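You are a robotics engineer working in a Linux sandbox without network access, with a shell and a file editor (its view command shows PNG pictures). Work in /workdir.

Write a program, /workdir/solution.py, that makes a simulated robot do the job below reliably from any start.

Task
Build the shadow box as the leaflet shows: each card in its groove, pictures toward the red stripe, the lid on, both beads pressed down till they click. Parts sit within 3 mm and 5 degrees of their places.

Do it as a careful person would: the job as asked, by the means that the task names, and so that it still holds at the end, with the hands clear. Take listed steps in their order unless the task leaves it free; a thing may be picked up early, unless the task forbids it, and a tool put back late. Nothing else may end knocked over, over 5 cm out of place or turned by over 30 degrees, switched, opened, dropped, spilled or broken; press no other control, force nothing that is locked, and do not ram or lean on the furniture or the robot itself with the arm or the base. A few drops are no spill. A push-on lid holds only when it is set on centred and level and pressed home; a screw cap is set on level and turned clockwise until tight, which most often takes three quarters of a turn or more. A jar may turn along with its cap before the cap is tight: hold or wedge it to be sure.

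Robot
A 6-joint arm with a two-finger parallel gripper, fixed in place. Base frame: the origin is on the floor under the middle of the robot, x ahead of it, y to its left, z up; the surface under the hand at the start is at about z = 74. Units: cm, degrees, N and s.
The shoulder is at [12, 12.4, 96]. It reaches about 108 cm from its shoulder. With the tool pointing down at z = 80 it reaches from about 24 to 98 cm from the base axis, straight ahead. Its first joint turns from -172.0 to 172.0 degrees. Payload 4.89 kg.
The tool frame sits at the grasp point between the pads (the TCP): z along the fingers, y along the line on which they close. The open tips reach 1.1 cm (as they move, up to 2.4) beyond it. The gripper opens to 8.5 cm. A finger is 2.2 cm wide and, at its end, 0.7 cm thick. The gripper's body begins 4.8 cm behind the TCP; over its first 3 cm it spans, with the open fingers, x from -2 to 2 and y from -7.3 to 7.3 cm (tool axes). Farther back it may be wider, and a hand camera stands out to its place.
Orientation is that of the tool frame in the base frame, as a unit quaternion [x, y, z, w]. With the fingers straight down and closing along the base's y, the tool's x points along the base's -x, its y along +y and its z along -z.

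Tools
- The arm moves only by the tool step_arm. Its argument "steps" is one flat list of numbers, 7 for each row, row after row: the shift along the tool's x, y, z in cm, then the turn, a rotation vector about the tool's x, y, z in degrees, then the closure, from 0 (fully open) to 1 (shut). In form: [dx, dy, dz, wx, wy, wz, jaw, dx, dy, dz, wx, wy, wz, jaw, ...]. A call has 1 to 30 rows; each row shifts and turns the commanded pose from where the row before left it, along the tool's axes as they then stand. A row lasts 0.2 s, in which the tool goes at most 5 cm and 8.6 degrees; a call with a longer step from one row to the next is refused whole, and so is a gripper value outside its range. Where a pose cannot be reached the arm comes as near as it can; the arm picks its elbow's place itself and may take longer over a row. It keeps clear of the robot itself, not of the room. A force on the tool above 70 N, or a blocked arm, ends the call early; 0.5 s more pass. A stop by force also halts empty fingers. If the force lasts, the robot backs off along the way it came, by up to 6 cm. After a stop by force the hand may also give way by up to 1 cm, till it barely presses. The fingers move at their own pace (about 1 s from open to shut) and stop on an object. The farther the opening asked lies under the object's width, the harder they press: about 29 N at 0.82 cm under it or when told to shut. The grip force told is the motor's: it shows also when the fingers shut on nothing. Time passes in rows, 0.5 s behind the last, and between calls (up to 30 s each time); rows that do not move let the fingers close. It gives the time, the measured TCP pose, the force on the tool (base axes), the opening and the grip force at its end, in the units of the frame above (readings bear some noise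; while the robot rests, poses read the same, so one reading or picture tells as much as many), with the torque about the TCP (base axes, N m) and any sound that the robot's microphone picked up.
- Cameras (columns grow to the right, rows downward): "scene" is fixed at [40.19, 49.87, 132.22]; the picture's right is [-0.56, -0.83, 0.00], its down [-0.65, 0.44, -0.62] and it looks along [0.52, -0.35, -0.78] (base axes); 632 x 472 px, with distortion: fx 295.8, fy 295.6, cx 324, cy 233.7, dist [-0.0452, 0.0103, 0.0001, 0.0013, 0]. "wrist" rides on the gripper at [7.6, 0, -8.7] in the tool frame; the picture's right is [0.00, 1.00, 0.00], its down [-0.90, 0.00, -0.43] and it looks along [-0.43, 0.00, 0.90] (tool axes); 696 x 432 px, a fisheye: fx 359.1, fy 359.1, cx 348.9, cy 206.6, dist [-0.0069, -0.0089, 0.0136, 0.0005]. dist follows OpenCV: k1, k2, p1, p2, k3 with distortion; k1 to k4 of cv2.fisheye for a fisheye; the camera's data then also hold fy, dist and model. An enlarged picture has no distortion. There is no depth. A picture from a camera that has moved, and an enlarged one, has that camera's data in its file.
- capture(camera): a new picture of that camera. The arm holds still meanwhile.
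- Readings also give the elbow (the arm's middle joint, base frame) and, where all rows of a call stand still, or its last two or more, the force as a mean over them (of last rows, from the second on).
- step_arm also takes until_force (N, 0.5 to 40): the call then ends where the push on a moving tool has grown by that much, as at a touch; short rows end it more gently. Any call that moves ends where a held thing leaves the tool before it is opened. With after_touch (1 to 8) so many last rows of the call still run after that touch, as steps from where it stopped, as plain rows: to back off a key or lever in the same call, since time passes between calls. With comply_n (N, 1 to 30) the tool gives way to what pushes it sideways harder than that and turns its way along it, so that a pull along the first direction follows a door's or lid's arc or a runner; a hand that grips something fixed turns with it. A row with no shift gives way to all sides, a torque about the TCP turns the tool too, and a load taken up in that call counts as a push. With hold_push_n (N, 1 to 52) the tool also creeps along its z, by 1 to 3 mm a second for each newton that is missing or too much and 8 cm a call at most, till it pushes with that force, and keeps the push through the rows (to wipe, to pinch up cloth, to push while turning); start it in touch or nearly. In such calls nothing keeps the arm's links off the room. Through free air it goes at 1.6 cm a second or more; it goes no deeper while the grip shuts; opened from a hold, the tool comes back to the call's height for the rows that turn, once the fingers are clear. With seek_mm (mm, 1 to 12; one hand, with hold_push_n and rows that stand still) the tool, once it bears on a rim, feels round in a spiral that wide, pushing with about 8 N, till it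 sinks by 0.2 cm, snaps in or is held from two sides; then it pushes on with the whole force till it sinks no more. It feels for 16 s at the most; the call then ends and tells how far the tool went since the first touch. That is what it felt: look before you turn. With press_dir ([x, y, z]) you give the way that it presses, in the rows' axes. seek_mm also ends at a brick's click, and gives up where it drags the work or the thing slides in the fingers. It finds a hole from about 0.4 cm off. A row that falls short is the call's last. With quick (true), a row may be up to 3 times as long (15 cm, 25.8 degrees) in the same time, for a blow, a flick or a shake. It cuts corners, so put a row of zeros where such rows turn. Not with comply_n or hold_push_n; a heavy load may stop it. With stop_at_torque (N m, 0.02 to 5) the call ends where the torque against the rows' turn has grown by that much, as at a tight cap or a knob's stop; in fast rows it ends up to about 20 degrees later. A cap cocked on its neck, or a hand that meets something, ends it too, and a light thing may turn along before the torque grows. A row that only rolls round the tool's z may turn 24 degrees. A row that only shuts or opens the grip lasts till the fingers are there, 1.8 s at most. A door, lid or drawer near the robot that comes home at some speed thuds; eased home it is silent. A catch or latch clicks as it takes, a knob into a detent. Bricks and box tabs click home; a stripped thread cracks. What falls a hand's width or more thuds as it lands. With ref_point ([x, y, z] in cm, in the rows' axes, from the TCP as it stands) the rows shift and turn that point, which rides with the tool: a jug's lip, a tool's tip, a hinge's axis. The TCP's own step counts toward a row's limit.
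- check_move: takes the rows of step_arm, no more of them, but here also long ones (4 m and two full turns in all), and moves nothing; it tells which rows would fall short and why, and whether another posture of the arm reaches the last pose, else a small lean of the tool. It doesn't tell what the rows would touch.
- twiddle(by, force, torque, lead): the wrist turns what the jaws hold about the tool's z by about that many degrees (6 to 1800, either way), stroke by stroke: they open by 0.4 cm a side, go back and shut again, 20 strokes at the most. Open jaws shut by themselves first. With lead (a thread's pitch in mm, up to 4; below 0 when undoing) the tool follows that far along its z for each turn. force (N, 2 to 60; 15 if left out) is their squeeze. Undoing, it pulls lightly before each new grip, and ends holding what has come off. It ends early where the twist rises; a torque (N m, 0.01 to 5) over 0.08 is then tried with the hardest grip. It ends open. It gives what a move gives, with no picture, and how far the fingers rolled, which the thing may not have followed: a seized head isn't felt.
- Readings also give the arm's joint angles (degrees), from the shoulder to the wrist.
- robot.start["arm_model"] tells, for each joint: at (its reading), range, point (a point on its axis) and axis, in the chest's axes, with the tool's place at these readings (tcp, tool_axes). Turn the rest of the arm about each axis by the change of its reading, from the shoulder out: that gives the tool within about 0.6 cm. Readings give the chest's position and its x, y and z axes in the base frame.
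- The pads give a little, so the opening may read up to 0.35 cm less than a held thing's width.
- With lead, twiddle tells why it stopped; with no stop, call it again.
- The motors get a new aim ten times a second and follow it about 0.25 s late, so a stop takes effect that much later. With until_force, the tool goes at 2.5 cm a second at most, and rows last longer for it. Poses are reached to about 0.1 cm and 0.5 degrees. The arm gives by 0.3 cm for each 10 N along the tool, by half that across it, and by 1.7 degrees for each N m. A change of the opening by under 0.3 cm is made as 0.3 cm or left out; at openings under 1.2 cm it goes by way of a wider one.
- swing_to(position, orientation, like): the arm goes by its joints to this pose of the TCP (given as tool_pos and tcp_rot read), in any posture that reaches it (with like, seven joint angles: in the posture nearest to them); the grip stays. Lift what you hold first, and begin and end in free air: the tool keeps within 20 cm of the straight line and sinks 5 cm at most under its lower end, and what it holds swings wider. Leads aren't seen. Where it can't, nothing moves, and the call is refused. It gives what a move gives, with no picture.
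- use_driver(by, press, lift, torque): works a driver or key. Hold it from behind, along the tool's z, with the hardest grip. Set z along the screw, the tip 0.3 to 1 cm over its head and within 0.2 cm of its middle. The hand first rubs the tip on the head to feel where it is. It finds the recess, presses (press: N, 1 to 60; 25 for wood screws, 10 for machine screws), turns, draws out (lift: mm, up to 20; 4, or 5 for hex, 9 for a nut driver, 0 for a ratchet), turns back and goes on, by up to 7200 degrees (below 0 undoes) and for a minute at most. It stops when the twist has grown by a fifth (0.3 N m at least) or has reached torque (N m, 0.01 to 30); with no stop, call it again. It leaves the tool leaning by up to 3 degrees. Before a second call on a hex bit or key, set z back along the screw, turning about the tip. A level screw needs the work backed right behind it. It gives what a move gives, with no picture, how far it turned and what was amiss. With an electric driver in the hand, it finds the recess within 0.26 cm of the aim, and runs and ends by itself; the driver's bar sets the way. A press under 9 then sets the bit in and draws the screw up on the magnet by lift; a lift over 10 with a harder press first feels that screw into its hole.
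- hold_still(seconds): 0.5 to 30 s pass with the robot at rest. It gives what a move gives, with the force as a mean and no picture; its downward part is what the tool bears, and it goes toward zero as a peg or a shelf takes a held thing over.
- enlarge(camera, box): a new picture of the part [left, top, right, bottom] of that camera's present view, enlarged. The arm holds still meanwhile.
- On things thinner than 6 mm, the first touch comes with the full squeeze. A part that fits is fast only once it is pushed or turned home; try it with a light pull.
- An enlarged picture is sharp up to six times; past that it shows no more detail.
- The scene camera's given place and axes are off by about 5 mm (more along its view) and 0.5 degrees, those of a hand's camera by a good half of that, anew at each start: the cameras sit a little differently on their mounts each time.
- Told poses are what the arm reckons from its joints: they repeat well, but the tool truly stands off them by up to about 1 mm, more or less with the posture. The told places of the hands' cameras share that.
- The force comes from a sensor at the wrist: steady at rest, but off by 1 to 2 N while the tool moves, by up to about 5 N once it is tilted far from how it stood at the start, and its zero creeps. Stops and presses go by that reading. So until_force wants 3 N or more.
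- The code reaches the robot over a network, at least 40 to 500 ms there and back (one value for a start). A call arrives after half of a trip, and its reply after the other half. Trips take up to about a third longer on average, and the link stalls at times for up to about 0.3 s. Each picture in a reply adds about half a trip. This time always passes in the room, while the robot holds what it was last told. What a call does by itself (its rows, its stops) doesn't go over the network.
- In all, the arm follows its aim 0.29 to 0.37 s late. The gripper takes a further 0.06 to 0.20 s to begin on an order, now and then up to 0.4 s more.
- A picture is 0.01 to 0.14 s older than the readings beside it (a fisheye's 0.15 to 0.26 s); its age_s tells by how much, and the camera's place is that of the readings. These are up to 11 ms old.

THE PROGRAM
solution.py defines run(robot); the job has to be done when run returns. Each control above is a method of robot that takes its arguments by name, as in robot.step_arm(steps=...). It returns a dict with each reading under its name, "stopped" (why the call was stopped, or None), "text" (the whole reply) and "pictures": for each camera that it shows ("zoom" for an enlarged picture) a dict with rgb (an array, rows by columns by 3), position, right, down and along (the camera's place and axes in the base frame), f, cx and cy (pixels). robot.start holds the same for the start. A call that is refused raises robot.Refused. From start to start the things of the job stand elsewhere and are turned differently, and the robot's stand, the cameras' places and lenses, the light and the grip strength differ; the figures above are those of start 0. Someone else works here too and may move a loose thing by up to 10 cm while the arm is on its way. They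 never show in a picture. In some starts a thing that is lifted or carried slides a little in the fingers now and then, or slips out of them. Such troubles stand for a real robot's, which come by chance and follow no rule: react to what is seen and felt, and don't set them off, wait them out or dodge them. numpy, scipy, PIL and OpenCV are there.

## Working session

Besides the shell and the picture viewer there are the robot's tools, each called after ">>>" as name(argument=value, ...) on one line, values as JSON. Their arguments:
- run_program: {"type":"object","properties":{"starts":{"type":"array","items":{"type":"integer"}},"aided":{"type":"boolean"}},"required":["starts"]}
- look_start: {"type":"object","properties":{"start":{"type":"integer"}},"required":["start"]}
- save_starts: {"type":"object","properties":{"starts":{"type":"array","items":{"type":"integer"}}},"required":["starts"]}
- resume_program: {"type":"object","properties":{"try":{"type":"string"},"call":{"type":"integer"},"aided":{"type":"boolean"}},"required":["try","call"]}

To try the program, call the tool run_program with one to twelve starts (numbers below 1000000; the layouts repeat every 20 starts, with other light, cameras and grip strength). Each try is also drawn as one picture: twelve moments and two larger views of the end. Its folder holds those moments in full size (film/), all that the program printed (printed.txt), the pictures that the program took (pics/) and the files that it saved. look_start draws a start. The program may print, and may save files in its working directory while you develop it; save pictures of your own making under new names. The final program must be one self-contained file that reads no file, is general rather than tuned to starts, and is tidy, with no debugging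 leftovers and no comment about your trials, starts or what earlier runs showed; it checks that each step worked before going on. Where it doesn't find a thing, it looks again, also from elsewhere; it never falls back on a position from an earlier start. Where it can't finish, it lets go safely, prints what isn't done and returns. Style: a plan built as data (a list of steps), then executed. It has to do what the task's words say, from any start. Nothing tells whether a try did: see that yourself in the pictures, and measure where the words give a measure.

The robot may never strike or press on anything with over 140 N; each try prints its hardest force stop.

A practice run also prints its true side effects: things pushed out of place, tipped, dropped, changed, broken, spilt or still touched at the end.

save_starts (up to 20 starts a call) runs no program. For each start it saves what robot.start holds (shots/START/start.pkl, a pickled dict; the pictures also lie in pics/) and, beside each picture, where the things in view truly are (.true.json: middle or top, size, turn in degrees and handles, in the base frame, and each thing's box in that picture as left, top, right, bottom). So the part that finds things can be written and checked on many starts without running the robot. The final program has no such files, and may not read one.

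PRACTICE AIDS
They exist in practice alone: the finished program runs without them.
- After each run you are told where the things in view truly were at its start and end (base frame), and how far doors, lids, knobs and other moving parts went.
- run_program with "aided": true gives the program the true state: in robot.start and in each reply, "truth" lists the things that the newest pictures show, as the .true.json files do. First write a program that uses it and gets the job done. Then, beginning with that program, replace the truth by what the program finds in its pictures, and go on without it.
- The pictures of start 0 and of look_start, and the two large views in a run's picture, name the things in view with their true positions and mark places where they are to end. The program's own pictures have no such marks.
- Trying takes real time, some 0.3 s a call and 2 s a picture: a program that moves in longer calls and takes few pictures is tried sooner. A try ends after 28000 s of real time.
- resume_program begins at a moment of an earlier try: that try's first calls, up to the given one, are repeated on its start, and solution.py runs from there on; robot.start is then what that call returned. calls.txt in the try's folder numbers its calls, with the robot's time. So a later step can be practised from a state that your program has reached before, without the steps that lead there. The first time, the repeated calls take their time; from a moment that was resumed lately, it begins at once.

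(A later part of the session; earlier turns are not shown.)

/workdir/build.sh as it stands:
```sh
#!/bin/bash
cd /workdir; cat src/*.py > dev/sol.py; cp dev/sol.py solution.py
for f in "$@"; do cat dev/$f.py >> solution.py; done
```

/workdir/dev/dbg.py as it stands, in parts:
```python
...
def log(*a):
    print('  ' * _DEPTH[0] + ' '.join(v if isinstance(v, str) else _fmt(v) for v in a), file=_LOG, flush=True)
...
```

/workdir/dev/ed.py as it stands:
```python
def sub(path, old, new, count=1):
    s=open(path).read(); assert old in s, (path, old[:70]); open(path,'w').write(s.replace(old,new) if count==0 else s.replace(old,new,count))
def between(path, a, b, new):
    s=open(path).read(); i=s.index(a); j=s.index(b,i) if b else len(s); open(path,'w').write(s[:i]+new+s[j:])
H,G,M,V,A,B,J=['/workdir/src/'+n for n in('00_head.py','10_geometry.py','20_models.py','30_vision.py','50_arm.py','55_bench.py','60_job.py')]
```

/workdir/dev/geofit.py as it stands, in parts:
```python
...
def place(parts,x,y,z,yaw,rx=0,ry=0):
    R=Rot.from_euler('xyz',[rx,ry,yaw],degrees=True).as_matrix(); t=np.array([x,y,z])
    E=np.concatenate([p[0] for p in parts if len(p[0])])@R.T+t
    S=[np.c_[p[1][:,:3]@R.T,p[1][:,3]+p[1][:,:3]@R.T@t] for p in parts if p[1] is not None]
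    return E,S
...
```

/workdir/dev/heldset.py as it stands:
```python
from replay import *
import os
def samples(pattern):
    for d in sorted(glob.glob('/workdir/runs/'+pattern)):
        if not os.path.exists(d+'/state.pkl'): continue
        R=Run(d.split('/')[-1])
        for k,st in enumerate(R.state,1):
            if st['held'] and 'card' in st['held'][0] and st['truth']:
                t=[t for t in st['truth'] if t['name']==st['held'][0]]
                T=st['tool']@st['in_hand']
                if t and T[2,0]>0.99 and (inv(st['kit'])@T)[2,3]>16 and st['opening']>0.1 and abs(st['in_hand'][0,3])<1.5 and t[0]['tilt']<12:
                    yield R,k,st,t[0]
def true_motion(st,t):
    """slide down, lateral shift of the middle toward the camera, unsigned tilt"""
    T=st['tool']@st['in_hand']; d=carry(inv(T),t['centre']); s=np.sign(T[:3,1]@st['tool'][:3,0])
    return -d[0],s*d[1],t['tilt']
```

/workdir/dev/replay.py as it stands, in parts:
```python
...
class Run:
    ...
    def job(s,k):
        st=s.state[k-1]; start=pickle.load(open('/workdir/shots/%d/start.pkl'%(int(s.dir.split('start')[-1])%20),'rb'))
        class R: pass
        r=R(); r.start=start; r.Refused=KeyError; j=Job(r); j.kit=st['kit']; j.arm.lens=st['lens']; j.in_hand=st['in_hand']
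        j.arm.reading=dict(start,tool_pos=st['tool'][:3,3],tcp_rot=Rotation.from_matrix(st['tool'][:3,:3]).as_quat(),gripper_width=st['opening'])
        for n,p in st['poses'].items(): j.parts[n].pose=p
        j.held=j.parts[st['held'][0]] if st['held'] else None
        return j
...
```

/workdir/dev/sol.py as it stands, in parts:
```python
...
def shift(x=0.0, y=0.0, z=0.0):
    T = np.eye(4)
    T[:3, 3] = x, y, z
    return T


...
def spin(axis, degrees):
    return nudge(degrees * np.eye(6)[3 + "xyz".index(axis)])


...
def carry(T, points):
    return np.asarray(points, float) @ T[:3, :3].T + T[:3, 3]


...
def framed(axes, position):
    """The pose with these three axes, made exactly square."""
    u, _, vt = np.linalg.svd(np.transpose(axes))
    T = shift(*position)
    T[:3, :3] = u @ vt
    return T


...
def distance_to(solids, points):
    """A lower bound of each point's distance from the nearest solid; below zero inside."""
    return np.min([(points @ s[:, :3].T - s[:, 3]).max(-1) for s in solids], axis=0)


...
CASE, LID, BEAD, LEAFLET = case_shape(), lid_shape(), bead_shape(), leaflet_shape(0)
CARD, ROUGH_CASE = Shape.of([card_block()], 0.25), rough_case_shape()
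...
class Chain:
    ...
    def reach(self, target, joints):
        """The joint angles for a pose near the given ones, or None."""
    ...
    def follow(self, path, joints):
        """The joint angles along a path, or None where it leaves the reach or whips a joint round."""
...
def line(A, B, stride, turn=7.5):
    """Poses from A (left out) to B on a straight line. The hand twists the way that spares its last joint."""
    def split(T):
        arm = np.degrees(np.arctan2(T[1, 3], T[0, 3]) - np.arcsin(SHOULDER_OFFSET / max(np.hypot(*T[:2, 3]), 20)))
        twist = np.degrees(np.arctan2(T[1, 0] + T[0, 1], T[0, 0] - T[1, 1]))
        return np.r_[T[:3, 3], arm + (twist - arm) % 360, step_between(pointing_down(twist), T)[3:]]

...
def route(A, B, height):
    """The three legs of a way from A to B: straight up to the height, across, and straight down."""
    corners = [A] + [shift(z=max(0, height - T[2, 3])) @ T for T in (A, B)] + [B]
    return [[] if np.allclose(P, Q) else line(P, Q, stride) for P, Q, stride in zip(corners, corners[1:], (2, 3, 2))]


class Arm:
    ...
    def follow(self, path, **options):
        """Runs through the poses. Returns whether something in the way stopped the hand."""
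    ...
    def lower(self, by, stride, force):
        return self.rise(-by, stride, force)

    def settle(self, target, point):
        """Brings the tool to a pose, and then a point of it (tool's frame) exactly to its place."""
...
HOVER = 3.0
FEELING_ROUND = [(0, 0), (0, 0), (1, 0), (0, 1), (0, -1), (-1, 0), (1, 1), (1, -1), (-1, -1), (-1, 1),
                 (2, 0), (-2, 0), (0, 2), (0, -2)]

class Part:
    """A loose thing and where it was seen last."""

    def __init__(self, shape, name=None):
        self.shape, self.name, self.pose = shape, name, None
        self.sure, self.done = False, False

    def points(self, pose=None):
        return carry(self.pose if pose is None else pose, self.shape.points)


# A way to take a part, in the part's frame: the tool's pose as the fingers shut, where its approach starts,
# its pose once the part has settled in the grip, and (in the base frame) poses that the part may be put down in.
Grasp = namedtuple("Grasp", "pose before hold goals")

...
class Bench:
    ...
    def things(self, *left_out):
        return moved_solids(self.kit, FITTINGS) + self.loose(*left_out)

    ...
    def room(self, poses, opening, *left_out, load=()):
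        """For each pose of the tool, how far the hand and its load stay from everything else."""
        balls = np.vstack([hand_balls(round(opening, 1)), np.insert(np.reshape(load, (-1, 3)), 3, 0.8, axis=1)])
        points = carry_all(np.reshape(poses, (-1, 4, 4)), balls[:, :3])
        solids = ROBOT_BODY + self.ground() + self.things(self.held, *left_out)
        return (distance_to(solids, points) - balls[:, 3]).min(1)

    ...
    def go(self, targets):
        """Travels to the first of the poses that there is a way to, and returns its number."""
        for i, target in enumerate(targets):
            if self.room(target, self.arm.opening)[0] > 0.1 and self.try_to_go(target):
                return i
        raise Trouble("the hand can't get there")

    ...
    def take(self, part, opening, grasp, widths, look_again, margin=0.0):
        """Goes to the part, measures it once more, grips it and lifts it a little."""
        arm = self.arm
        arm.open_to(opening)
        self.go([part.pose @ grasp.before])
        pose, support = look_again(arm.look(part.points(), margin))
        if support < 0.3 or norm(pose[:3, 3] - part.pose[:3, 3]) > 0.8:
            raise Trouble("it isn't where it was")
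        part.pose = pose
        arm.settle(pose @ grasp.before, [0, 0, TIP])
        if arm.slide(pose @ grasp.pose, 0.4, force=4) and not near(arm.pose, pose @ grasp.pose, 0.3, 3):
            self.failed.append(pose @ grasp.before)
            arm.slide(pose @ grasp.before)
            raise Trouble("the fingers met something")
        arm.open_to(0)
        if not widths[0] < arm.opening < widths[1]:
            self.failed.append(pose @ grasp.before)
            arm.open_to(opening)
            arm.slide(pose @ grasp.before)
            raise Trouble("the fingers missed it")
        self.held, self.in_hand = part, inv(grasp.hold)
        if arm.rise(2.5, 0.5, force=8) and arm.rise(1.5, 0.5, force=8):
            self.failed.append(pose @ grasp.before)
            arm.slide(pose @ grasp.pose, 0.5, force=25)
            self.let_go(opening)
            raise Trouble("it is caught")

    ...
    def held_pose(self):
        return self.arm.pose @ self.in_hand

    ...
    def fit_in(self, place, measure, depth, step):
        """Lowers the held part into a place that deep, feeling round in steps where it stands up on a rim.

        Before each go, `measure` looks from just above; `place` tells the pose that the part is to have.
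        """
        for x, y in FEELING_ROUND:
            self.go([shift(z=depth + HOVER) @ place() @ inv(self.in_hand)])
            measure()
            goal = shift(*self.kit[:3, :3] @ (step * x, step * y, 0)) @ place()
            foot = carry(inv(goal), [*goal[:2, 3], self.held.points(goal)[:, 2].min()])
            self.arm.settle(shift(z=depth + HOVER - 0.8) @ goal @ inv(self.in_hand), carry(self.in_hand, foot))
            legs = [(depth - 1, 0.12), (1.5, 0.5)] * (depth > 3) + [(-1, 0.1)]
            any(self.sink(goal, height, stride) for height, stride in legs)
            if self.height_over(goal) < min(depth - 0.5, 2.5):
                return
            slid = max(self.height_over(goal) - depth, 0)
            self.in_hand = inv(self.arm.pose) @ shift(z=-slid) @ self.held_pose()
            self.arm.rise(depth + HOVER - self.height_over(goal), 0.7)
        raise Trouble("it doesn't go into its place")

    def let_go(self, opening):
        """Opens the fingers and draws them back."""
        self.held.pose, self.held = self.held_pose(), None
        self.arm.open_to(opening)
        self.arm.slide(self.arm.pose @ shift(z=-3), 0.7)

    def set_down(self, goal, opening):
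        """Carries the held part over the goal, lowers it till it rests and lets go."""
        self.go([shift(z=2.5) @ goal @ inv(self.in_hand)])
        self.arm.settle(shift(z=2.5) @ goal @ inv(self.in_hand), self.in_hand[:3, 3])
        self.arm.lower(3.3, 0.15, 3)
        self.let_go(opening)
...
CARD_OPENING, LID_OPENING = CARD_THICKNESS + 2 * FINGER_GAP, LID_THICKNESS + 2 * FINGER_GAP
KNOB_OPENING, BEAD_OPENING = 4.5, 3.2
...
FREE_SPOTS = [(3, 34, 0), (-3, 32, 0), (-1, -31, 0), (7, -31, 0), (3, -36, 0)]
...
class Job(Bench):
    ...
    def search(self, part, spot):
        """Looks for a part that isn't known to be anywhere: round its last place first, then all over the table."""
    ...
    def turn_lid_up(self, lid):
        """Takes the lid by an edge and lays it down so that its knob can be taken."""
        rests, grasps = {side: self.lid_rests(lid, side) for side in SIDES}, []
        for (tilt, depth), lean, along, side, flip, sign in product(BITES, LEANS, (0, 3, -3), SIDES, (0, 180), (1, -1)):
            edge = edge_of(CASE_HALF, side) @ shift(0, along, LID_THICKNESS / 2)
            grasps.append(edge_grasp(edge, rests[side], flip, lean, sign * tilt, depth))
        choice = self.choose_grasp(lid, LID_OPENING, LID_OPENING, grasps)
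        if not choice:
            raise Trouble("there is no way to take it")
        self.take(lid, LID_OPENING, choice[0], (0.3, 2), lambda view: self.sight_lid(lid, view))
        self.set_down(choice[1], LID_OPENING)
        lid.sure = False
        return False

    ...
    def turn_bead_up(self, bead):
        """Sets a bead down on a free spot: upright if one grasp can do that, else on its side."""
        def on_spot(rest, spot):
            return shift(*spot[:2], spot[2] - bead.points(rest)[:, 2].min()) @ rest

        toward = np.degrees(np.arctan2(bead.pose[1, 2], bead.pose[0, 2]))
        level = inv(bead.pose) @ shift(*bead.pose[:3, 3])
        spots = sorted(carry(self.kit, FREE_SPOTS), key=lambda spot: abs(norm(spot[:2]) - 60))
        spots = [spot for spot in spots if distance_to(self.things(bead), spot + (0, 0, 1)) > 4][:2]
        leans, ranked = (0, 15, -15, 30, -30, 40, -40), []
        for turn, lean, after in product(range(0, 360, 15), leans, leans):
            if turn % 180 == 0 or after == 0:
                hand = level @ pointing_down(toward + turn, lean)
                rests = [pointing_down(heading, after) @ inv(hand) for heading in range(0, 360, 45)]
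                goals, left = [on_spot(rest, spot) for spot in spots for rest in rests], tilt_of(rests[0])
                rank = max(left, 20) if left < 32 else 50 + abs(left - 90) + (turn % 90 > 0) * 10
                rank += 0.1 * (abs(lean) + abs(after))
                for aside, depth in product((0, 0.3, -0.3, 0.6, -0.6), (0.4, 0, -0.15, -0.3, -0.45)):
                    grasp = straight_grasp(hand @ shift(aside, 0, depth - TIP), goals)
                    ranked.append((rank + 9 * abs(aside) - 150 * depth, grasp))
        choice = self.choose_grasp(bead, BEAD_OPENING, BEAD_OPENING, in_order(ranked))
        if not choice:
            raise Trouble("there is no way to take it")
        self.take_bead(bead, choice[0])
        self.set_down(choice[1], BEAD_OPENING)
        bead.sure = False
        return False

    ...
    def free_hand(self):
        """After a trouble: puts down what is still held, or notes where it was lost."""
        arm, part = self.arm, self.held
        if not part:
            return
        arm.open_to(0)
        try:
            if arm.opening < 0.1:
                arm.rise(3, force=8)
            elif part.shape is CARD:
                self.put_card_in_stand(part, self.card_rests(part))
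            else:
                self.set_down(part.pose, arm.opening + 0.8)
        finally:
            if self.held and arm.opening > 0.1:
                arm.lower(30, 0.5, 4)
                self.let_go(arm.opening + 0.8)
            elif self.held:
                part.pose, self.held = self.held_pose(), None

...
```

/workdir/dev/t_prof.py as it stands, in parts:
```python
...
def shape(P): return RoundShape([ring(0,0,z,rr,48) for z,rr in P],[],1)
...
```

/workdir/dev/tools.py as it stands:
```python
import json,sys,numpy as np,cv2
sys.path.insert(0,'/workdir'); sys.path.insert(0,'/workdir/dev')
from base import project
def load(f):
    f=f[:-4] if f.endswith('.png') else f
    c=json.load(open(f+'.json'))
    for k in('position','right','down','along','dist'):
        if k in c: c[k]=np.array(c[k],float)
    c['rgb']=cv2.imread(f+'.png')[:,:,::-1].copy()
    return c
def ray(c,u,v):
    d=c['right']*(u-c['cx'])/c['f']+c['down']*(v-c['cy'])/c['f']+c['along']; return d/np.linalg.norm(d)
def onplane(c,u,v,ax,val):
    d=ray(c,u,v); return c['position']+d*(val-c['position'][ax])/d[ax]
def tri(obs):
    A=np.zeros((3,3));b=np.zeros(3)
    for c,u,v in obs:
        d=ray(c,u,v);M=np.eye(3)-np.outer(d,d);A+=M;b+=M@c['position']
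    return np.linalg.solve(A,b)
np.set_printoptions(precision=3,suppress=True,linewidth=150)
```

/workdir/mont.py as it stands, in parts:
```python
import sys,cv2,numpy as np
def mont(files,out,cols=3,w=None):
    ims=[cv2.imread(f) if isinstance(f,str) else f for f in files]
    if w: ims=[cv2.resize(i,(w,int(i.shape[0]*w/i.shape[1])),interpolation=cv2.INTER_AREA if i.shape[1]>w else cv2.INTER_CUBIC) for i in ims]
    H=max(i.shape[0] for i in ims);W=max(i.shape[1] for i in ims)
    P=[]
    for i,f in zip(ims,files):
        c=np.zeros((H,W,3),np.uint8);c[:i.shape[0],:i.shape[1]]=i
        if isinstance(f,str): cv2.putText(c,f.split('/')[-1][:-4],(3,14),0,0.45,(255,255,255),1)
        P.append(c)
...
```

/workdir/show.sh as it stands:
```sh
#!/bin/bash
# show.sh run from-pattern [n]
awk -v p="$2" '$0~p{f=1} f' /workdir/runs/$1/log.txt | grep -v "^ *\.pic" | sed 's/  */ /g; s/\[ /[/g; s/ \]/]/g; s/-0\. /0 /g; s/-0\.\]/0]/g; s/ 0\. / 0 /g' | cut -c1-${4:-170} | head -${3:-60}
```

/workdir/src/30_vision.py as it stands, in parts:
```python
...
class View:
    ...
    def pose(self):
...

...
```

```bash
cd /workdir && cat > dev/stat_take.py <<'E'
import glob,re,sys,collections
sup=collections.defaultdict(list); goes=collections.Counter(); stops=[]
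for d in sorted(glob.glob('/workdir/runs/'+sys.argv[1])):
    try: L=open(d+'/log.txt').read().split('\n')
    except: continue
    for i,l in enumerate(L):
        if '>take ' in l:
            for j in range(i+1,min(i+12,len(L))):
                m=re.search(r'~(fit_pose CARD|search_pose LID|sight_bead).*>, ([0-9.]+)\)',L[j])
                if m:
                    nxt=' '.join(x.strip() for x in L[j+1:j+4] if 'TROUBLE' in x)
                    sup[m.group(1)].append((float(m.group(2)),d[-12:].strip('/s'),nxt[10:32])); break
        if l.startswith('>insert_card'):
            n=0; hs=[]
            for j in range(i+1,len(L)):
                if L[j].startswith(('>','<')): break
                if '~sight_held_card' in L[j]: n+=1; hs.append(None)
                m=re.search(r'stopped in row.*<\[\s*(\S+)\s+(\S+)\s+(\S+?)\s*\]',L[j])
                if m and hs: hs[-1]=float(m.group(3))
            goes[n]+=1
            if n>1: stops.append((d[-11:],l.split()[1],hs))
for k,v in sup.items(): print(k,len(v),sorted(v)[:12])
print(goes)
for s in stops: print(s)
E
python dev/stat_take.py '02[0-9]_*'
```

```text
fit_pose CARD 387 [(0.05, '023_start12', "it isn't where it was "), (0.13, '023_start12', "it isn't where it was "), (0.37, '023_start15', ''), (0.42, '024_start15', ''), (0.43, '024_start15', ''), (0.49, '025_start2', ''), (0.49, '027_start28', ''), (0.5, '025_start7', 'it is caught [call 664'), (0.53, '025_start7', 'it slipped out of the '), (0.53, '025_start7', 'it slipped out of the '), (0.54, '025_start7', ''), (0.57, '025_start1', 'forced drop [call 228]')]
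search_pose LID 84 [(0.08, '020_start5', "it isn't where it was "), (0.24, '024_start6', "it isn't where it was "), (0.34, '029_start43', 'the fingers missed it '), (0.56, '024_start12', "it isn't where it was "), (0.84, '027_start29', ''), (0.86, '020_start5', ''), (0.86, '022_start15', 'the fingers missed it '), (0.86, '029_start41', ''), (0.87, '024_start12', ''), (0.87, '029_start49', ''), (0.89, '022_start15', ''), (0.89, '022_start3', 'the fingers missed it ')]
sight_bead 192 [(0.0, '020_start12', "it isn't where it was "), (0.0, '020_start4', "it isn't where it was "), (0.0, '027_start27', "it isn't where it was "), (0.0, '027_start28', "it isn't where it was "), (0.0, '028_start39', "it isn't where it was "), (0.0, '029_start47', "it isn't where it was "), (0.1, '024_start15', "it isn't where it was "), (0.41, '024_start12', ''), (0.5, '024_start0', ''), (0.53, '024_start0', ''), (0.67, '024_start9', 'the fingers missed it '), (0.68, '020_start1', '')]
Counter({1: 312, 0: 87, 2: 11, 10: 1, 14: 1})
('020_start10', 'green', [9.56, 6.72])
('020_start12', 'cream', [16.78, 6.63])
('/020_start9', 'purple', [10.24, 6.88])
('/023_start3', 'yellow', [16.59, 6.82])
('024_start15', 'purple', [16.51, 6.93])
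('/024_start3', 'cream', [16.11, 6.7])
('/025_start1', 'yellow', [9.66, 8.21])
('025_start13', 'green', [10.03, 6.79])
('025_start19', 'purple', [16.59, 6.76])
('028_start35', 'yellow', [14.6, 14.6, 14.55, 14.91, 14.88, 14.83, 14.69, 14.84, 16.85, 14.45])
('028_start37', 'yellow', [16.34, 6.65])
('029_start43', 'purple', [10.5, 10.04, 11.16, 16.72, 9.44, 11.65, 16.78, 11.15, 11.08, 16.65, 16.91, 16.94, 16.7, 16.98])
('029_start46', 'green', [9.51, 6.74])
```

```bash
cd /workdir && ./show.sh 029_start46 ">press_bead_on first" 50 170; cd dev; python t_held.py '02[789]_*'
```

```text
>press_bead_on first bead 1 [call 227 t=434.0]
 ~fit_bead (<[8.18 14.31 1.] r[-0.1 -0.7 -0.1]>, 0.75) 26s
 <spot_bead True <[8.18 14.31 1.] r[0 0 -0.1]> 32s
 <choose_grasp (G[0 0 1.7]z[0. 0 -1.]x[0.71 0.71 0.], <[-0.09 7.24 13.4] r[0 0 135.]>)
 >take first bead [call 237 t=453.5]
 ~sight_bead d(tool) [-0.06 -0.01 0 -0.01 -0.01 0] (<[8.13 14.27 1.] r[0 0 -0.1]>, 0.89)
 =truth red end bead [-0.53 7.26 22.43] 0.00 13 in tool [0.47 0.02 -3.31]
 ~fit_pose CLOSED_CASE (<[-0.04 -0.08 0.] r[0 0 0.1]>, 0.69) d [0.04 -0.02 0 0 0 0.06]
 ~sight_bead d(tool) [0.01 -0.15 -0.33 0 0 0.01] (<[-0.08 7.08 17.78] r[0.1 -0.3 135.]>, 0.00)
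 !!TROUBLE it has slid too far in the fingers [call 252] line 1225
>set_down [call 253 t=493.2]
 !!TROUBLE the hand can't get there [call 253] line 1079
#254 stopped in row 10 touch [-0.1 0.3 0.9] w 1.68 <[-0.06 7.25 13.97] r[0.1 -0.1 135.1]>
>press_bead_on first bead 1 [call 256 t=499.6]
 =truth red end bead [-2.62 10.56 1.03] -165.00 90
 <spot_bead False None 7s
 >search first bead [call 266 t=516.8]
 ~fit_pose BOARD_WITH_STANDS (<[-0.09 0 0] r[0. 0 0.1]>, 0.70) d [-0.09 0 0 0 0. 0.05]
 ~search_pose LEAFLET (<[21.05 5.24 -1.66] r[0 0 3.3]>, 0.48) d [-0.06 0.06 0 0 0 0.42] 2s
 <spot_bead False None
 ~fit_pose BOARD_WITH_STANDS (<[0.09 -0.01 0] r[0 0 -0.1]>, 0.70) d [0.09 -0.01 0 0 0 -0.06]
 ~search_pose LEAFLET (<[21.04 5.22 -1.66] r[0 0 3.]>, 0.63) d [0.09 -0.06 0 0 0 -0.36] 5s
 ~fit_bead (<[-2.61 24.42 1.01] r[0.1 -0.2 0]>, 0.79) 23s
 <spot_bead True <[-2.61 24.42 1.01] r[0 0 -0.1]> 31s
 <choose_grasp (G[0. 0 1.7]z[0. 0 -1.]x[1. 0 0.], <[-0.06 7.23 13.4] r[0. 0 -179.9]>)
 >take first bead [call 299 t=572.8]
 ~sight_bead d(tool) [-0.06 0 0 0. -0.01 0.01] (<[-2.67 24.42 1.01] r[0. 0 -0.1]>, 0.94)
 =truth red end bead [0.07 7.37 17.53] -29.00 0 in tool [0.02 0.05 1.65]
 ~fit_pose CLOSED_CASE (<[-0.04 -0.08 0.] r[0 0 0.1]>, 0.70) d [0.01 -0.01 0 0 0 0.01]
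 ~sight_bead d(tool) [0 0.01 0.05 0.01 0.02 -0.02] (<[0.07 7.3 17.46] r[-0.2 0.2 -179.5]>, 0.65)
 #319 stopped in row 26 touch [0. 1.2 -0.5] w 1.92 <[-0.08 7.26 14.19] r[-0.2 0.2 -179.9]>
 #320 stopped in row 4: touch [0.4 0.3 -0.4] w 1.92 <[-0.09 7.27 14.18] r[-0.2 0.2 -179.9]>
 =truth red end bead [-0.03 7.27 17.43] -33.00 0 in tool [-0.03 0.05 1.69]
 ~fit_pose CLOSED_CASE (<[-0.07 -0.06 0.] r[0 0 0.1]>, 0.69) d [-0.03 0.02 0 0 0 0.06]
 ~sight_bead d(tool) [0. -0.01 -0.24 0.01 -0.01 0.01] (<[-0.11 7.19 17.6] r[-0.2 0.1 -179.9]>, 0.86)
 #331 stopped in row 25 touch [-0.3 0 0.2] w 1.92 <[-0.07 7.29 14.35] r[0.5 -0.6 -179.9]>
 #332 stopped in row 12 touch [-0.4 0 0.8] w 1.92 <[-0.07 7.24 13.66] r[0.5 -0.6 -179.9]>
 #333 stopped in row 4: touch [-0.5 0 0.8] w 1.92 <[-0.07 7.24 13.66] r[0.5 -0.4 -179.9]>
 =truth red end bead [-0.03 7.27 13.53] -33.00 0 in tool [0.02 -0.01 4.65]
 ~sight_bead d(tool) [0 -0.01 -0.25 0 -0.01 -0.01] (<[-0.09 7.24 13.65] r[0. 0 0.2]>, 0.94)
 #340 stopped in row 23 touch [-0.3 -0.5 0.7] w 0.00
 #343 heard: snap [-1.9 0.4 13.5] w 0.00
 =truth red end bead [-2.63 10.57 1.03] -165.00 90
 ~sight_bead d(tool) [0 0.03 -0.06 0.04 0 -0.01] (<[-0.08 7.27 13.46] r[0 0 0.1]>, 0.87)
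<press_bead_on True 105s
>press_bead_on second bead -1 [call 348 t=660.2]
 ~fit_bead (<[-2.61 10.49 0.98] r[-79.4 61.3 80.4]>, 0.81) 13s
 <spot_bead True <[-2.61 10.49 0.98] r[-79.4 61.3 80.4]> 20s
 >turn_bead_up second bead [call 359 t=681.0]
 <choose_grasp (G[-2.03 0 0.5]z[0.86 0 -0.51]x[0.51 0 0.86], <[3. -36. 1.26] r[0. 29.4 0.]>)
205 slide err [-0.26 -0.22 -0.1  -0.05  0.01  0.08  0.16] 
lat err [-0.15 -0.1  -0.04  0.01  0.06  0.15  0.2 ] 
tilt err [-2.34 -0.92  0.07  0.23  0.53  0.96  1.35]
/028_start35 19 [ 0.25 -0.09  4.    0.01  0.12 -1.62 12.5 ]
/028_start35 18 [-0.05 -0.06  4.    0.    0.06 -0.78 11.83]
/028_start35 17 [-0.03 -0.12  3.    0.    0.01 -0.07 11.38]
/028_start35 20 [ 0.25  0.01  4.    0.01  0.17 -2.45 13.13]
/029_start47 16 [ 0.34  0.23  0.    0.    0.05 -0.77 14.  ]
/028_start31 28 [ 0.07  0.19  0.   -0.12  0.09 -1.29 14.01]
/028_start35 21 [ 0.21 -0.03  3.    0.01  0.19 -2.72 14.35]
swing where tilt 0 [-1.16 -0.82 -0.38 -0.08  0.22  0.84  1.36]
```

```bash
cd /workdir && sed -n '236,258p' runs/029_start46/calls.txt | tr '\n' ';'; ls runs/029_start46/pics | grep png | tr '\n' ' '; cat dev/dbg.py | head -120
```

```text
236 453.5 s hold_still;237 453.7 s enlarge;238 464.0 s step_arm;239 470.9 s step_arm;240 472.9 s step_arm;241 474.1 s hold_still;242 474.2 s enlarge;243 475.6 s step_arm;244 476.5 s step_arm;245 479.1 s step_arm;246 481.1 s step_arm;247 483.1 s step_arm;248 488.8 s step_arm;249 489.9 s hold_still;250 490.1 s enlarge;251 491.5 s hold_still;252 491.6 s enlarge;253 493.2 s step_arm;254 496.0 s step_arm;255 497.8 s step_arm;256 499.6 s step_arm;257 501.4 s step_arm;258 503.6 s step_arm;000_scene.png 000_wrist.png 002_scene.png 005_wrist.png 009_zoom.png 013_zoom.png 016_zoom.png 020_zoom.png 024_zoom.png 027_zoom.png 032_zoom.png 035_zoom.png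 039_zoom.png 042_zoom.png 047_zoom.png 050_zoom.png 055_zoom.png 066_zoom.png 080_zoom.png 085_zoom.png 097_zoom.png 110_zoom.png 115_zoom.png 126_zoom.png 138_zoom.png 142_zoom.png 153_zoom.png 169_zoom.png 182_zoom.png 186_zoom.png 197_zoom.png 206_zoom.png 211_zoom.png 221_zoom.png 234_zoom.png 238_zoom.png 249_zoom.png 252_zoom.png 263_zoom.png 267_zoom.png 270_zoom.png 274_zoom.png 279_zoom.png 288_zoom.png 290_zoom.png 299_zoom.png 302_zoom.png 305_zoom.png 308_zoom.png 311_zoom.png 315_zoom.png 318_zoom.png 321_zoom.png 324_zoom.png 327_zoom.png 330_zoom.png 334_zoom.png 337_zoom.png 340_zoom.png 344_zoom.png 354_zoom.png 356_zoom.png 367_zoom.png 369_zoom.png 380_zoom.png 392_zoom.png 396_zoom.png 399_zoom.png 403_zoom.png 409_zoom.png 430_zoom.png 433_zoom.png 436_zoom.png 442_zoom.png 449_zoom.png 451_zoom.png 461_zoom.png 473_zoom.png 

# ======== DEBUG
import time as _time, sys as _sys, pickle as _pickle
_STATE = []
np.set_printoptions(precision=2, suppress=True, linewidth=200)
_LOG = open('log.txt', 'w')
_JOB = [None]; _TRUTH = {}; _DEPTH = [0]
def _fmt(v):
    if isinstance(v, (float, np.floating)): return f'{v:.2f}'
    if isinstance(v, np.ndarray) and v.shape == (4, 4):
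        T = inv(_JOB[0].kit) @ v if _JOB[0] else v
        return f'<{T[:3, 3]} r{Rotation.from_matrix(T[:3, :3]).as_rotvec(degrees=True).round(1)}>'
    if isinstance(v, Part): return str(v.name or [k for k, p in _JOB[0].parts.items() if p is v][0])
    if isinstance(v, Grasp): return f'G{v.pose[:3, 3]}z{v.pose[:3, 2]}x{v.pose[:3, 0]}'
    if isinstance(v, tuple): return '(' + ', '.join(map(_fmt, v)) + ')'
    if isinstance(v, list): return f'[{len(v)}]' + ''.join(f' {_fmt(e[0])[:22]} {e[1]:.2f}' for e in v if isinstance(e, tuple))
    return str(v)[:150]
def log(*a):
    print('  ' * _DEPTH[0] + ' '.join(v if isinstance(v, str) else _fmt(v) for v in a), file=_LOG, flush=True)
def _shape(a):
    for v in a:
        if isinstance(v, Shape): return [k for k, g in globals().items() if g is v][0]
    return ''
def _wrap_fn(name):
    f = globals()[name]
    def g(*a, **k):
        if _QUIET[0]: return f(*a, **k)
        _QUIET[0] = True; t = _time.time()
        try: r = f(*a, **k)
        finally: _QUIET[0] = False
        guess = a[2] if name in ('fit_pose', 'search_pose') else None
        if name == 'sight_held_card': log('~' + name, step_between(a[1], r)); return r
        if name in ('sight_bead',): log('~' + name, 'd(tool)', np.r_[a[0].tool[:3, :3].T @ (r[0] - a[1])[:3, 3], a[0].tool[:3, :3].T @ a[1][:3, :3] @ step_between(a[1], r[0])[3:]], r); return r
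        log('~' + name, _shape(a), r, *(('d', step_between(guess, r[0])) if guess is not None else ()), *([f'{_time.time() - t:.0f}s'] if _time.time() - t > 2 else []))
        return r
    globals()[name] = g
_QUIET = [False]
for _n in ('fit_pose', 'search_pose', 'calibrate', 'find_board', 'find_leaflet', 'fit_bead', 'sight_bead', 'sight_held_card', 'fit_plate'): _wrap_fn(_n)
def _wrap_m(cls, name, ret=True):
    f = getattr(cls, name)
    def g(self, *a, **k):
        t = _time.time()
        if not ret or ret == 'both': log('>' + name, *[v for v in a if isinstance(v, (Part, int, str))], f'[call {_SPY[0].n} t={_SPY[0].last["t"]}]')
        _DEPTH[0] += 1
        try: r = f(self, *a, **k)
        finally: _DEPTH[0] -= 1
        if ret: log('<' + name, r, *[v.pose for v in a if isinstance(v, Part) and name.startswith('spot')], *([f'{_time.time() - t:.0f}s'] if _time.time() - t > 3 else []))
        return r
    setattr(cls, name, g)
for _n in ('insert_card', 'put_lid_on', 'press_bead_on'): _wrap_m(Job, _n, 'both')
for _n in ('stand_card', 'turn_bead_up', 'search', 'survey', 'take', 'set_down', 'drag_card', 'put_card_in_stand'):
    if hasattr(Job, _n): _wrap_m(Job, _n, False)
for _n in ('choose_grasp', 'find_flat', 'spot_bead', 'spot_card', 'spot_lid'): _wrap_m(Job, _n)
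_init = Job.__init__
def _i(self, r): _init(self, r); _JOB[0] = self
Job.__init__ = _i
_ti = Trouble.__init__
def _t(self, *a): _ti(self, *a); log('!!TROUBLE', *a, f'[call {_SPY[0].n}] line {_sys._getframe(1).f_lineno}')
Trouble.__init__ = _t
_SPY = [None]
class _Spy:
    def __init__(s, r):
        s._r = r; s.start = r.start; s.Refused = r.Refused; s.n = 0; s.seen = {}; s.k = 0; s.last = r.start; _SPY[0] = s; s.pics = 0
    def __getattr__(s, name):
        f = getattr(s._r, name)
        def g(**kw):
            r = f(**kw); s.n += 1
            if name in ('capture', 'enlarge'):
                s.k += 1; log(f'.pic{s.k}'); j = _JOB[0]
                _STATE.append(dict(kit=j.kit, lens=j.arm.lens, cast=j.arm.cast, opening=j.arm.opening, tool=j.arm.pose, in_hand=j.in_hand, held=[k for k, p in j.parts.items() if p is j.held], poses={k: p.pose for k, p in j.parts.items()}, truth=r.get('truth')))
                _pickle.dump(_STATE, open('state.pkl', 'wb'))
                for t in r.get('truth', []):
                    key = (t['name'], tuple(t['centre']), t['yaw'], t['tilt'])
                    old = s.seen.get(t['name'], []); _TRUTH[t['name']] = t
                    if not any(np.abs(np.subtract(key[1], o[1])).max() < 0.15 and abs(key[3] - o[3]) < 2 and abs(key[2] - o[2]) < 2 for o in old[-3:]):
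                        s.seen[t['name']] = old + [key]
                        T = Rotation.from_quat(s.last['tcp_rot']).as_matrix().T @ (np.array(t['centre']) - s.last['tool_pos'])
                        if s.k > 1: log('  =truth', key[0][:12], carry(inv(_JOB[0].kit), key[1]), *key[2:], *(('in tool', T) if np.linalg.norm(T) < 7.5 else ()))
            elif name != 'check_move':
                s.last = r
                extra = [l[:110] for l in r['text'].split('\n') if l.split(':')[0] not in ('t', 'tool_pos', 'tcp_rot', 'force', 'mean force', 'wrist_torque', 'gripper_width', 'finger_force', 'joint angles', 'elbow', 'chest position', 'chest axes') and not l.startswith('joints allow')]
                extra = [l[:17] + ' touch' if 'changed by as much' in l else l for l in extra]
                j = _JOB[0]
                if extra or r['stopped']:
                    j and setattr(j.arm, 'reading', r)
                    log(f'#{s.n}', ';'.join(extra), np.array(r['force']), 'w', r['gripper_width'], *([j.held_pose()] if j and j.held else []))
            return r
        return g
_run0 = run
def run(robot):
    try: globals().get("_run", _run0)(_Spy(robot))
    except Exception:
        import traceback; log(traceback.format_exc()); print('EXC')
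```

```bash
cd /workdir && python mont.py /tmp/m.png 4 480 runs/029_start46/pics/{238,249,252,263}_zoom.png; cd dev; python - <<'E'
from replay import *
R=Run('029_start46')
k=[i for i,f in enumerate(R.files) if '252_' in f][0]+1
j=R.job(k); b=j.held
t=shift(z=2.5)@b.pose@inv(j.in_hand)
print(inv(j.kit)@t, j.room(t,1.68), j.arm.opening)
for name,p in j.parts.items(): print(name, None if p.pose is None else (inv(j.kit)@p.pose)[:3,3])
E
```

```text
[[  0.96  -0.29   0.     2.02]
 [ -0.29  -0.96  -0.   -34.09]
 [  0.    -0.    -1.     5.96]
 [  0.     0.     0.     1.  ]] [3.57] 2.16
yellow sunset card [ 4.66 -0.06  6.6 ]
purple hill card [ 2.76 -0.06  6.6 ]
red town card [ 0.86 -0.06  6.6 ]
green tree card [-1.04 -0.06  6.6 ]
blue river card [-2.94 -0.06  6.6 ]
cream arch card [-4.84 -0.06  6.6 ]
lid [  2.04 -34.09   0.06]
first bead [ 8.22 14.32  0.99]
second bead [-2.58 24.41  0.99]
leaflet [21.02  5.2  -1.66]
case [-0.09 -0.06  0.  ]
```

View /tmp/m.png

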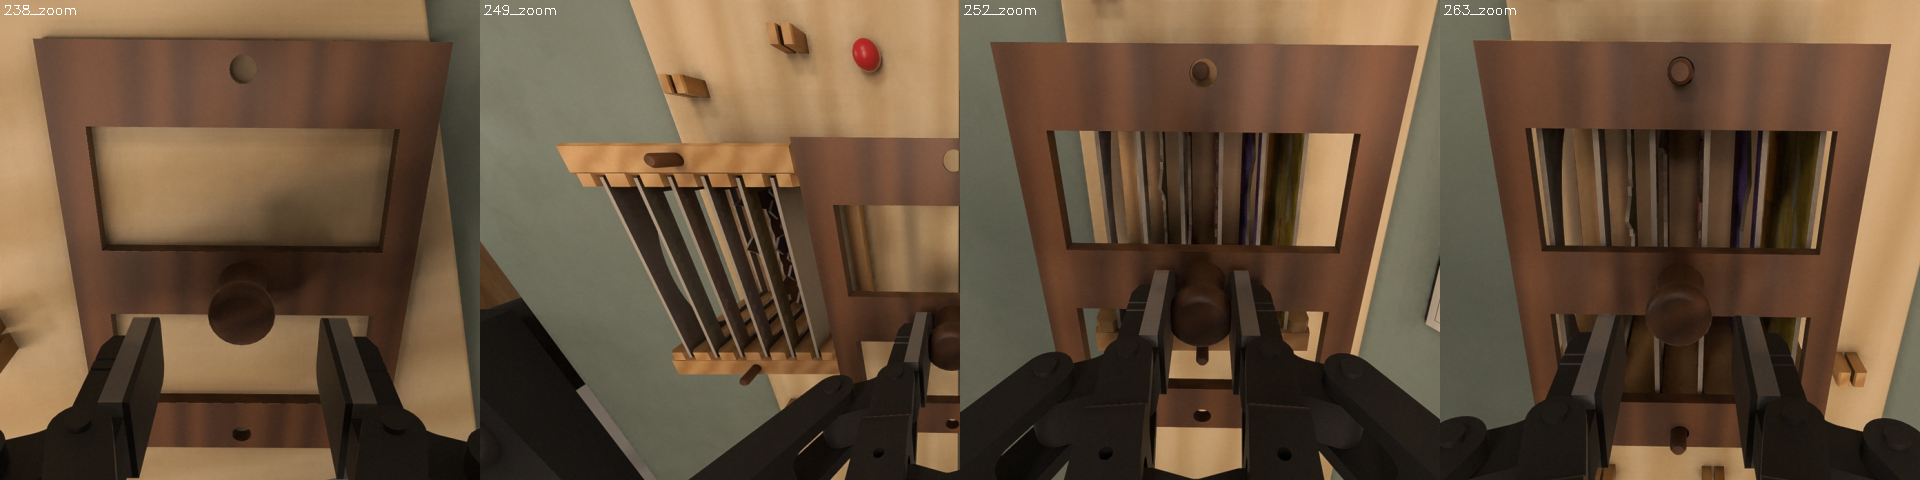

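```bash
cd /workdir && grep -n -B12 "slid too far" runs/029_start46/log.txt | grep pic; cd dev; python - <<'E'
from replay import *
import os
R=Run('029_start46')
k=[i for i,s in enumerate(R.state) if s['held']==['first bead']][1]+1
print(k,R.files[k-1])
os.system('cd ..; python mont.py /tmp/m.png 4 480 '+' '.join(R.files[k-3:k+1]))
j=R.job(k); b=j.held
t=shift(z=2.5)@b.pose@inv(j.in_hand)
print(inv(j.kit)@t, j.room(t,1.68), j.arm.opening)
j.parts['lid'].done=True
q=j.arm.joints
for P in line(framed(Rotation.from_quat(j.arm.robot.start['tcp_rot']).as_matrix().T,j.arm.robot.start['tool_pos']),j.arm.pose,2): q=j.arm.chain.reach(P,q)
print(q)
load=b.points(j.in_hand)[::4]
for h in (0,10,15,19,23,27,32):
    up,ac,dn=route(j.arm.pose,t,j.kit[2,3]+h)
    print(h,j.room(ac+[(up or [j.arm.pose])[-1]],1.68,load=load).min(), j.room(up+dn+[t],1.68).min(), j.arm.chain.follow([j.arm.pose]+up+ac+dn,q) is not None)
E
```

```text
159-    .pic40
164-    .pic41
166-  .pic42
169-  .pic43
43 /workdir/runs/029_start46/pics/290_zoom.png
[[ 0.71  0.71  0.    8.13]
 [ 0.71 -0.71 -0.   14.27]
 [-0.    0.   -1.    5.2 ]
 [ 0.    0.    0.    1.  ]] [0.53] 1.68
[ 18.08  15.45 102.86 118.37  89.78  17.97]
0 -0.48155080964113783 0.5279398252592784 True
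10 0.10553948341907637 0.5279398252592784 True
15 0.9461027167605038 0.5279398252592784 True
19 2.1738932112905163 0.5279398252592784 True
23 4.546913456576815 0.5279398252592784 True
27 8.536394996172046 0.5279398252592784 True
32 13.522490035381164 0.5279398252592784 True
```

View /tmp/m.png

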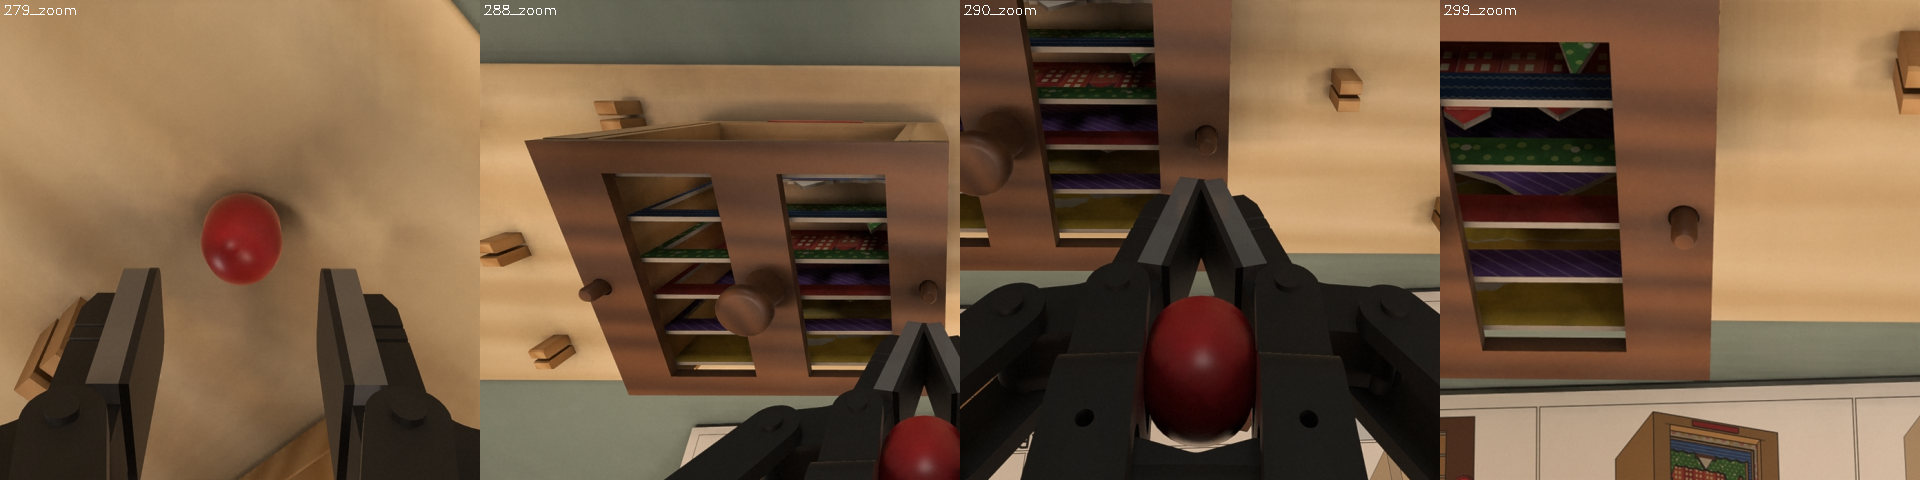

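```bash
cd /workdir && cat > solution.py <<'E'
import numpy as np
def run(robot):
    print('start', robot.start['gripper_width'], robot.start['tool_pos'], robot.start['force'])
    r = robot.enlarge(camera='wrist', box=[230,150,470,390])
    r = robot.step_arm(steps=[0,0,0,0,0,0,1]*3)
    print('shut', r['gripper_width'], r['finger_force'], r['force'], r['tool_pos'])
    r = robot.enlarge(camera='wrist', box=[230,150,470,390])
    r = robot.step_arm(steps=[0,0,-0.42,0,0,0,1]*6, until_force=8)
    print('up', r['gripper_width'], r['finger_force'], r['force'], r['stopped'])
    r = robot.enlarge(camera='wrist', box=[230,150,470,390])
E
```

```text
(no output)
```

>>> resume_program(try="029_start46", call=245, aided=true)

```text
start 46: the program ran to its end; ended at 484 s after 5 calls; force stops 0; side effects: shadow bead1 is still touched; picture: runs/031_start46/film.png
truly, at the start (base frame, cm): yellow sunset card middle [66.5, 52.0, 80.1], turned -90.0 degrees; purple hill card middle [66.5, 5.0, 80.1], turned -90.0 degrees; red town card middle [57.5, 44.0, 80.1], turned -90.0 degrees; green tree card middle [57.5, 5.0, 80.1], turned -90.0 degrees; blue river card middle [48.5, 41.0, 80.1], turned -90.0 degrees; cream arch card middle [48.5, 5.0, 80.1], turned -90.0 degrees; slotted lid middle [57.1, -11.1, 76.6], turned -17.0 degrees; red end bead middle [63.2, 37.3, 76.1], turned -140.0 degrees; red end bead middle [52.4, 47.4, 76.1], turned 151.0 degrees; grooved case middle [55.0, 23.0, 81.8], turned -90.0 degrees; shadow box project board middle [58.0, 23.0, 75.7], turned -90.0 degrees
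truly, at the end (base frame, cm): yellow sunset card middle [59.8, 22.9, 81.7], turned -90.0 degrees; purple hill card middle [57.9, 22.9, 81.7], turned -90.0 degrees; red town card middle [55.9, 23.0, 81.7], turned -90.0 degrees; green tree card middle [54.0, 22.9, 81.7], turned -90.0 degrees; blue river card middle [52.1, 22.9, 81.7], turned -90.0 degrees; cream arch card middle [50.2, 22.9, 81.7], turned -90.0 degrees; slotted lid middle [55.0, 22.9, 88.4], turned 90.0 degrees; red end bead middle [63.1, 37.3, 78.6], turned -140.0 degrees; red end bead middle [52.4, 47.4, 76.1], turned 151.0 degrees; shadow box project board middle [58.0, 23.0, 75.7], turned -90.0 degrees; grooved case middle [55.0, 23.0, 81.8], turned -90.0 degrees; shadow box leaflet middle [85.1, 28.7, 87.3], turned -87.0 degrees
start 3.24 [63.13, 37.26, 77.77] [0.3, 0.2, 0.3]
shut 1.92 43.5 [0.4, 0.1, 0.8] [63.13, 37.26, 77.8]
up 1.92 43.3 [-0.1, -0.3, -0.7] None
```

```bash
cd /workdir && grep -n "set_down\|FEELING_ROUND" src/*.py && grep -c "share of its outline" src/30_vision.py && PYTHONPATH=dev:$PYTHONPATH python - <<'E'
from ed import *
between(B,'FEELING_ROUND = [','class Part','''# Goes at a tight place: steps back and to the left, and a swing between the pads in degrees.
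FEELING_ROUND = [(0, 0, 0), (0, 0, 0), (0, 0, 1.5), (0, 0, -1.5), (1, 0, 0), (0, 1, 0), (0, -1, 0), (-1, 0, 0),
                 (1, 1, 0), (1, -1, 0), (-1, -1, 0), (-1, 1, 0), (2, 0, 0), (-2, 0, 0), (0, 2, 0), (0, -2, 0)]


''')
sub(B,'''        return carry(self.pose if pose is None else pose, self.shape.points)
''','''        return carry(self.pose if pose is None else pose, self.shape.points)

    def resting(self, pose, spot):
        """The pose, moved so that the part rests on this spot."""
        return shift(*spot - (*pose[:2, 3], self.points(pose)[:, 2].min())) @ pose
''')
sub(B,'for x, y in FEELING_ROUND:','for x, y, swing in FEELING_ROUND:')
sub(B,'''            goal = shift(*self.kit[:3, :3] @ (step * x, step * y, 0)) @ place()
''','''            swung = inv(self.in_hand) @ spin("y", swing) @ self.in_hand
            goal = shift(*self.kit[:3, :3] @ (step * x, step * y, 0)) @ place() @ swung
''')
sub(B,'if support < 0.3 or norm(pose[:3, 3] - part.pose[:3, 3]) > 0.8:','if support < 0.35 or norm(pose[:3, 3] - part.pose[:3, 3]) > 0.8:')
between(B,'    def set_down(self, goal, opening):',None,'''    def set_down(self, goals, opening):
        """Carries the held part over the first of the goals that it gets to, lowers it till it rests and lets go."""
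        hovers = [shift(z=2.5) @ goal @ inv(self.in_hand) for goal in goals]
        self.arm.settle(hovers[self.go(hovers)], self.in_hand[:3, 3])
        self.arm.lower(3.3, 0.15, 3)
        self.let_go(opening)


''')
sub(J,'self.set_down(choice[1], LID_OPENING)','self.set_down([choice[1]], LID_OPENING)')
sub(J,'self.set_down(choice[1], BEAD_OPENING)','self.set_down([choice[1]], BEAD_OPENING)')
sub(J,'''        def on_spot(rest, spot):
            return shift(*spot[:2], spot[2] - bead.points(rest)[:, 2].min()) @ rest

''','')
sub(J,'goals, left = [on_spot(rest, spot) for spot in spots for rest in rests]','goals, left = [bead.resting(rest, spot) for spot in spots for rest in rests]')
sub(J,'''                self.set_down(part.pose, arm.opening + 0.8)
''','''                rests = [part.resting(self.held_pose(), spot) for spot in carry(self.kit, FREE_SPOTS)]
                rests = [rest for rest in rests if distance_to(self.things(part), part.points(rest)).min() > 2]
                self.set_down([part.pose] + rests, arm.opening + 0.8)
''')
E
./build.sh dbg; awk 'length>120' dev/sol.py; python -c "import sys; sys.path.insert(0,'dev'); import sol; print('ok')"; git diff --stat 2>/dev/null | tail -1; diff <(cat old/v29/*.py) dev/sol.py | grep -c '^[<>]'
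```

```text
src/55_bench.py:8:FEELING_ROUND = [(0, 0), (0, 0), (1, 0), (0, 1), (0, -1), (-1, 0), (1, 1), (1, -1), (-1, -1), (-1, 1),
src/55_bench.py:271:        for x, y in FEELING_ROUND:
src/55_bench.py:292:    def set_down(self, goal, opening):
src/60_job.py:304:        self.set_down(choice[1], LID_OPENING)
src/60_job.py:382:        self.set_down(choice[1], BEAD_OPENING)
src/60_job.py:400:                self.set_down(part.pose, arm.opening + 0.8)
1
ok
82
```

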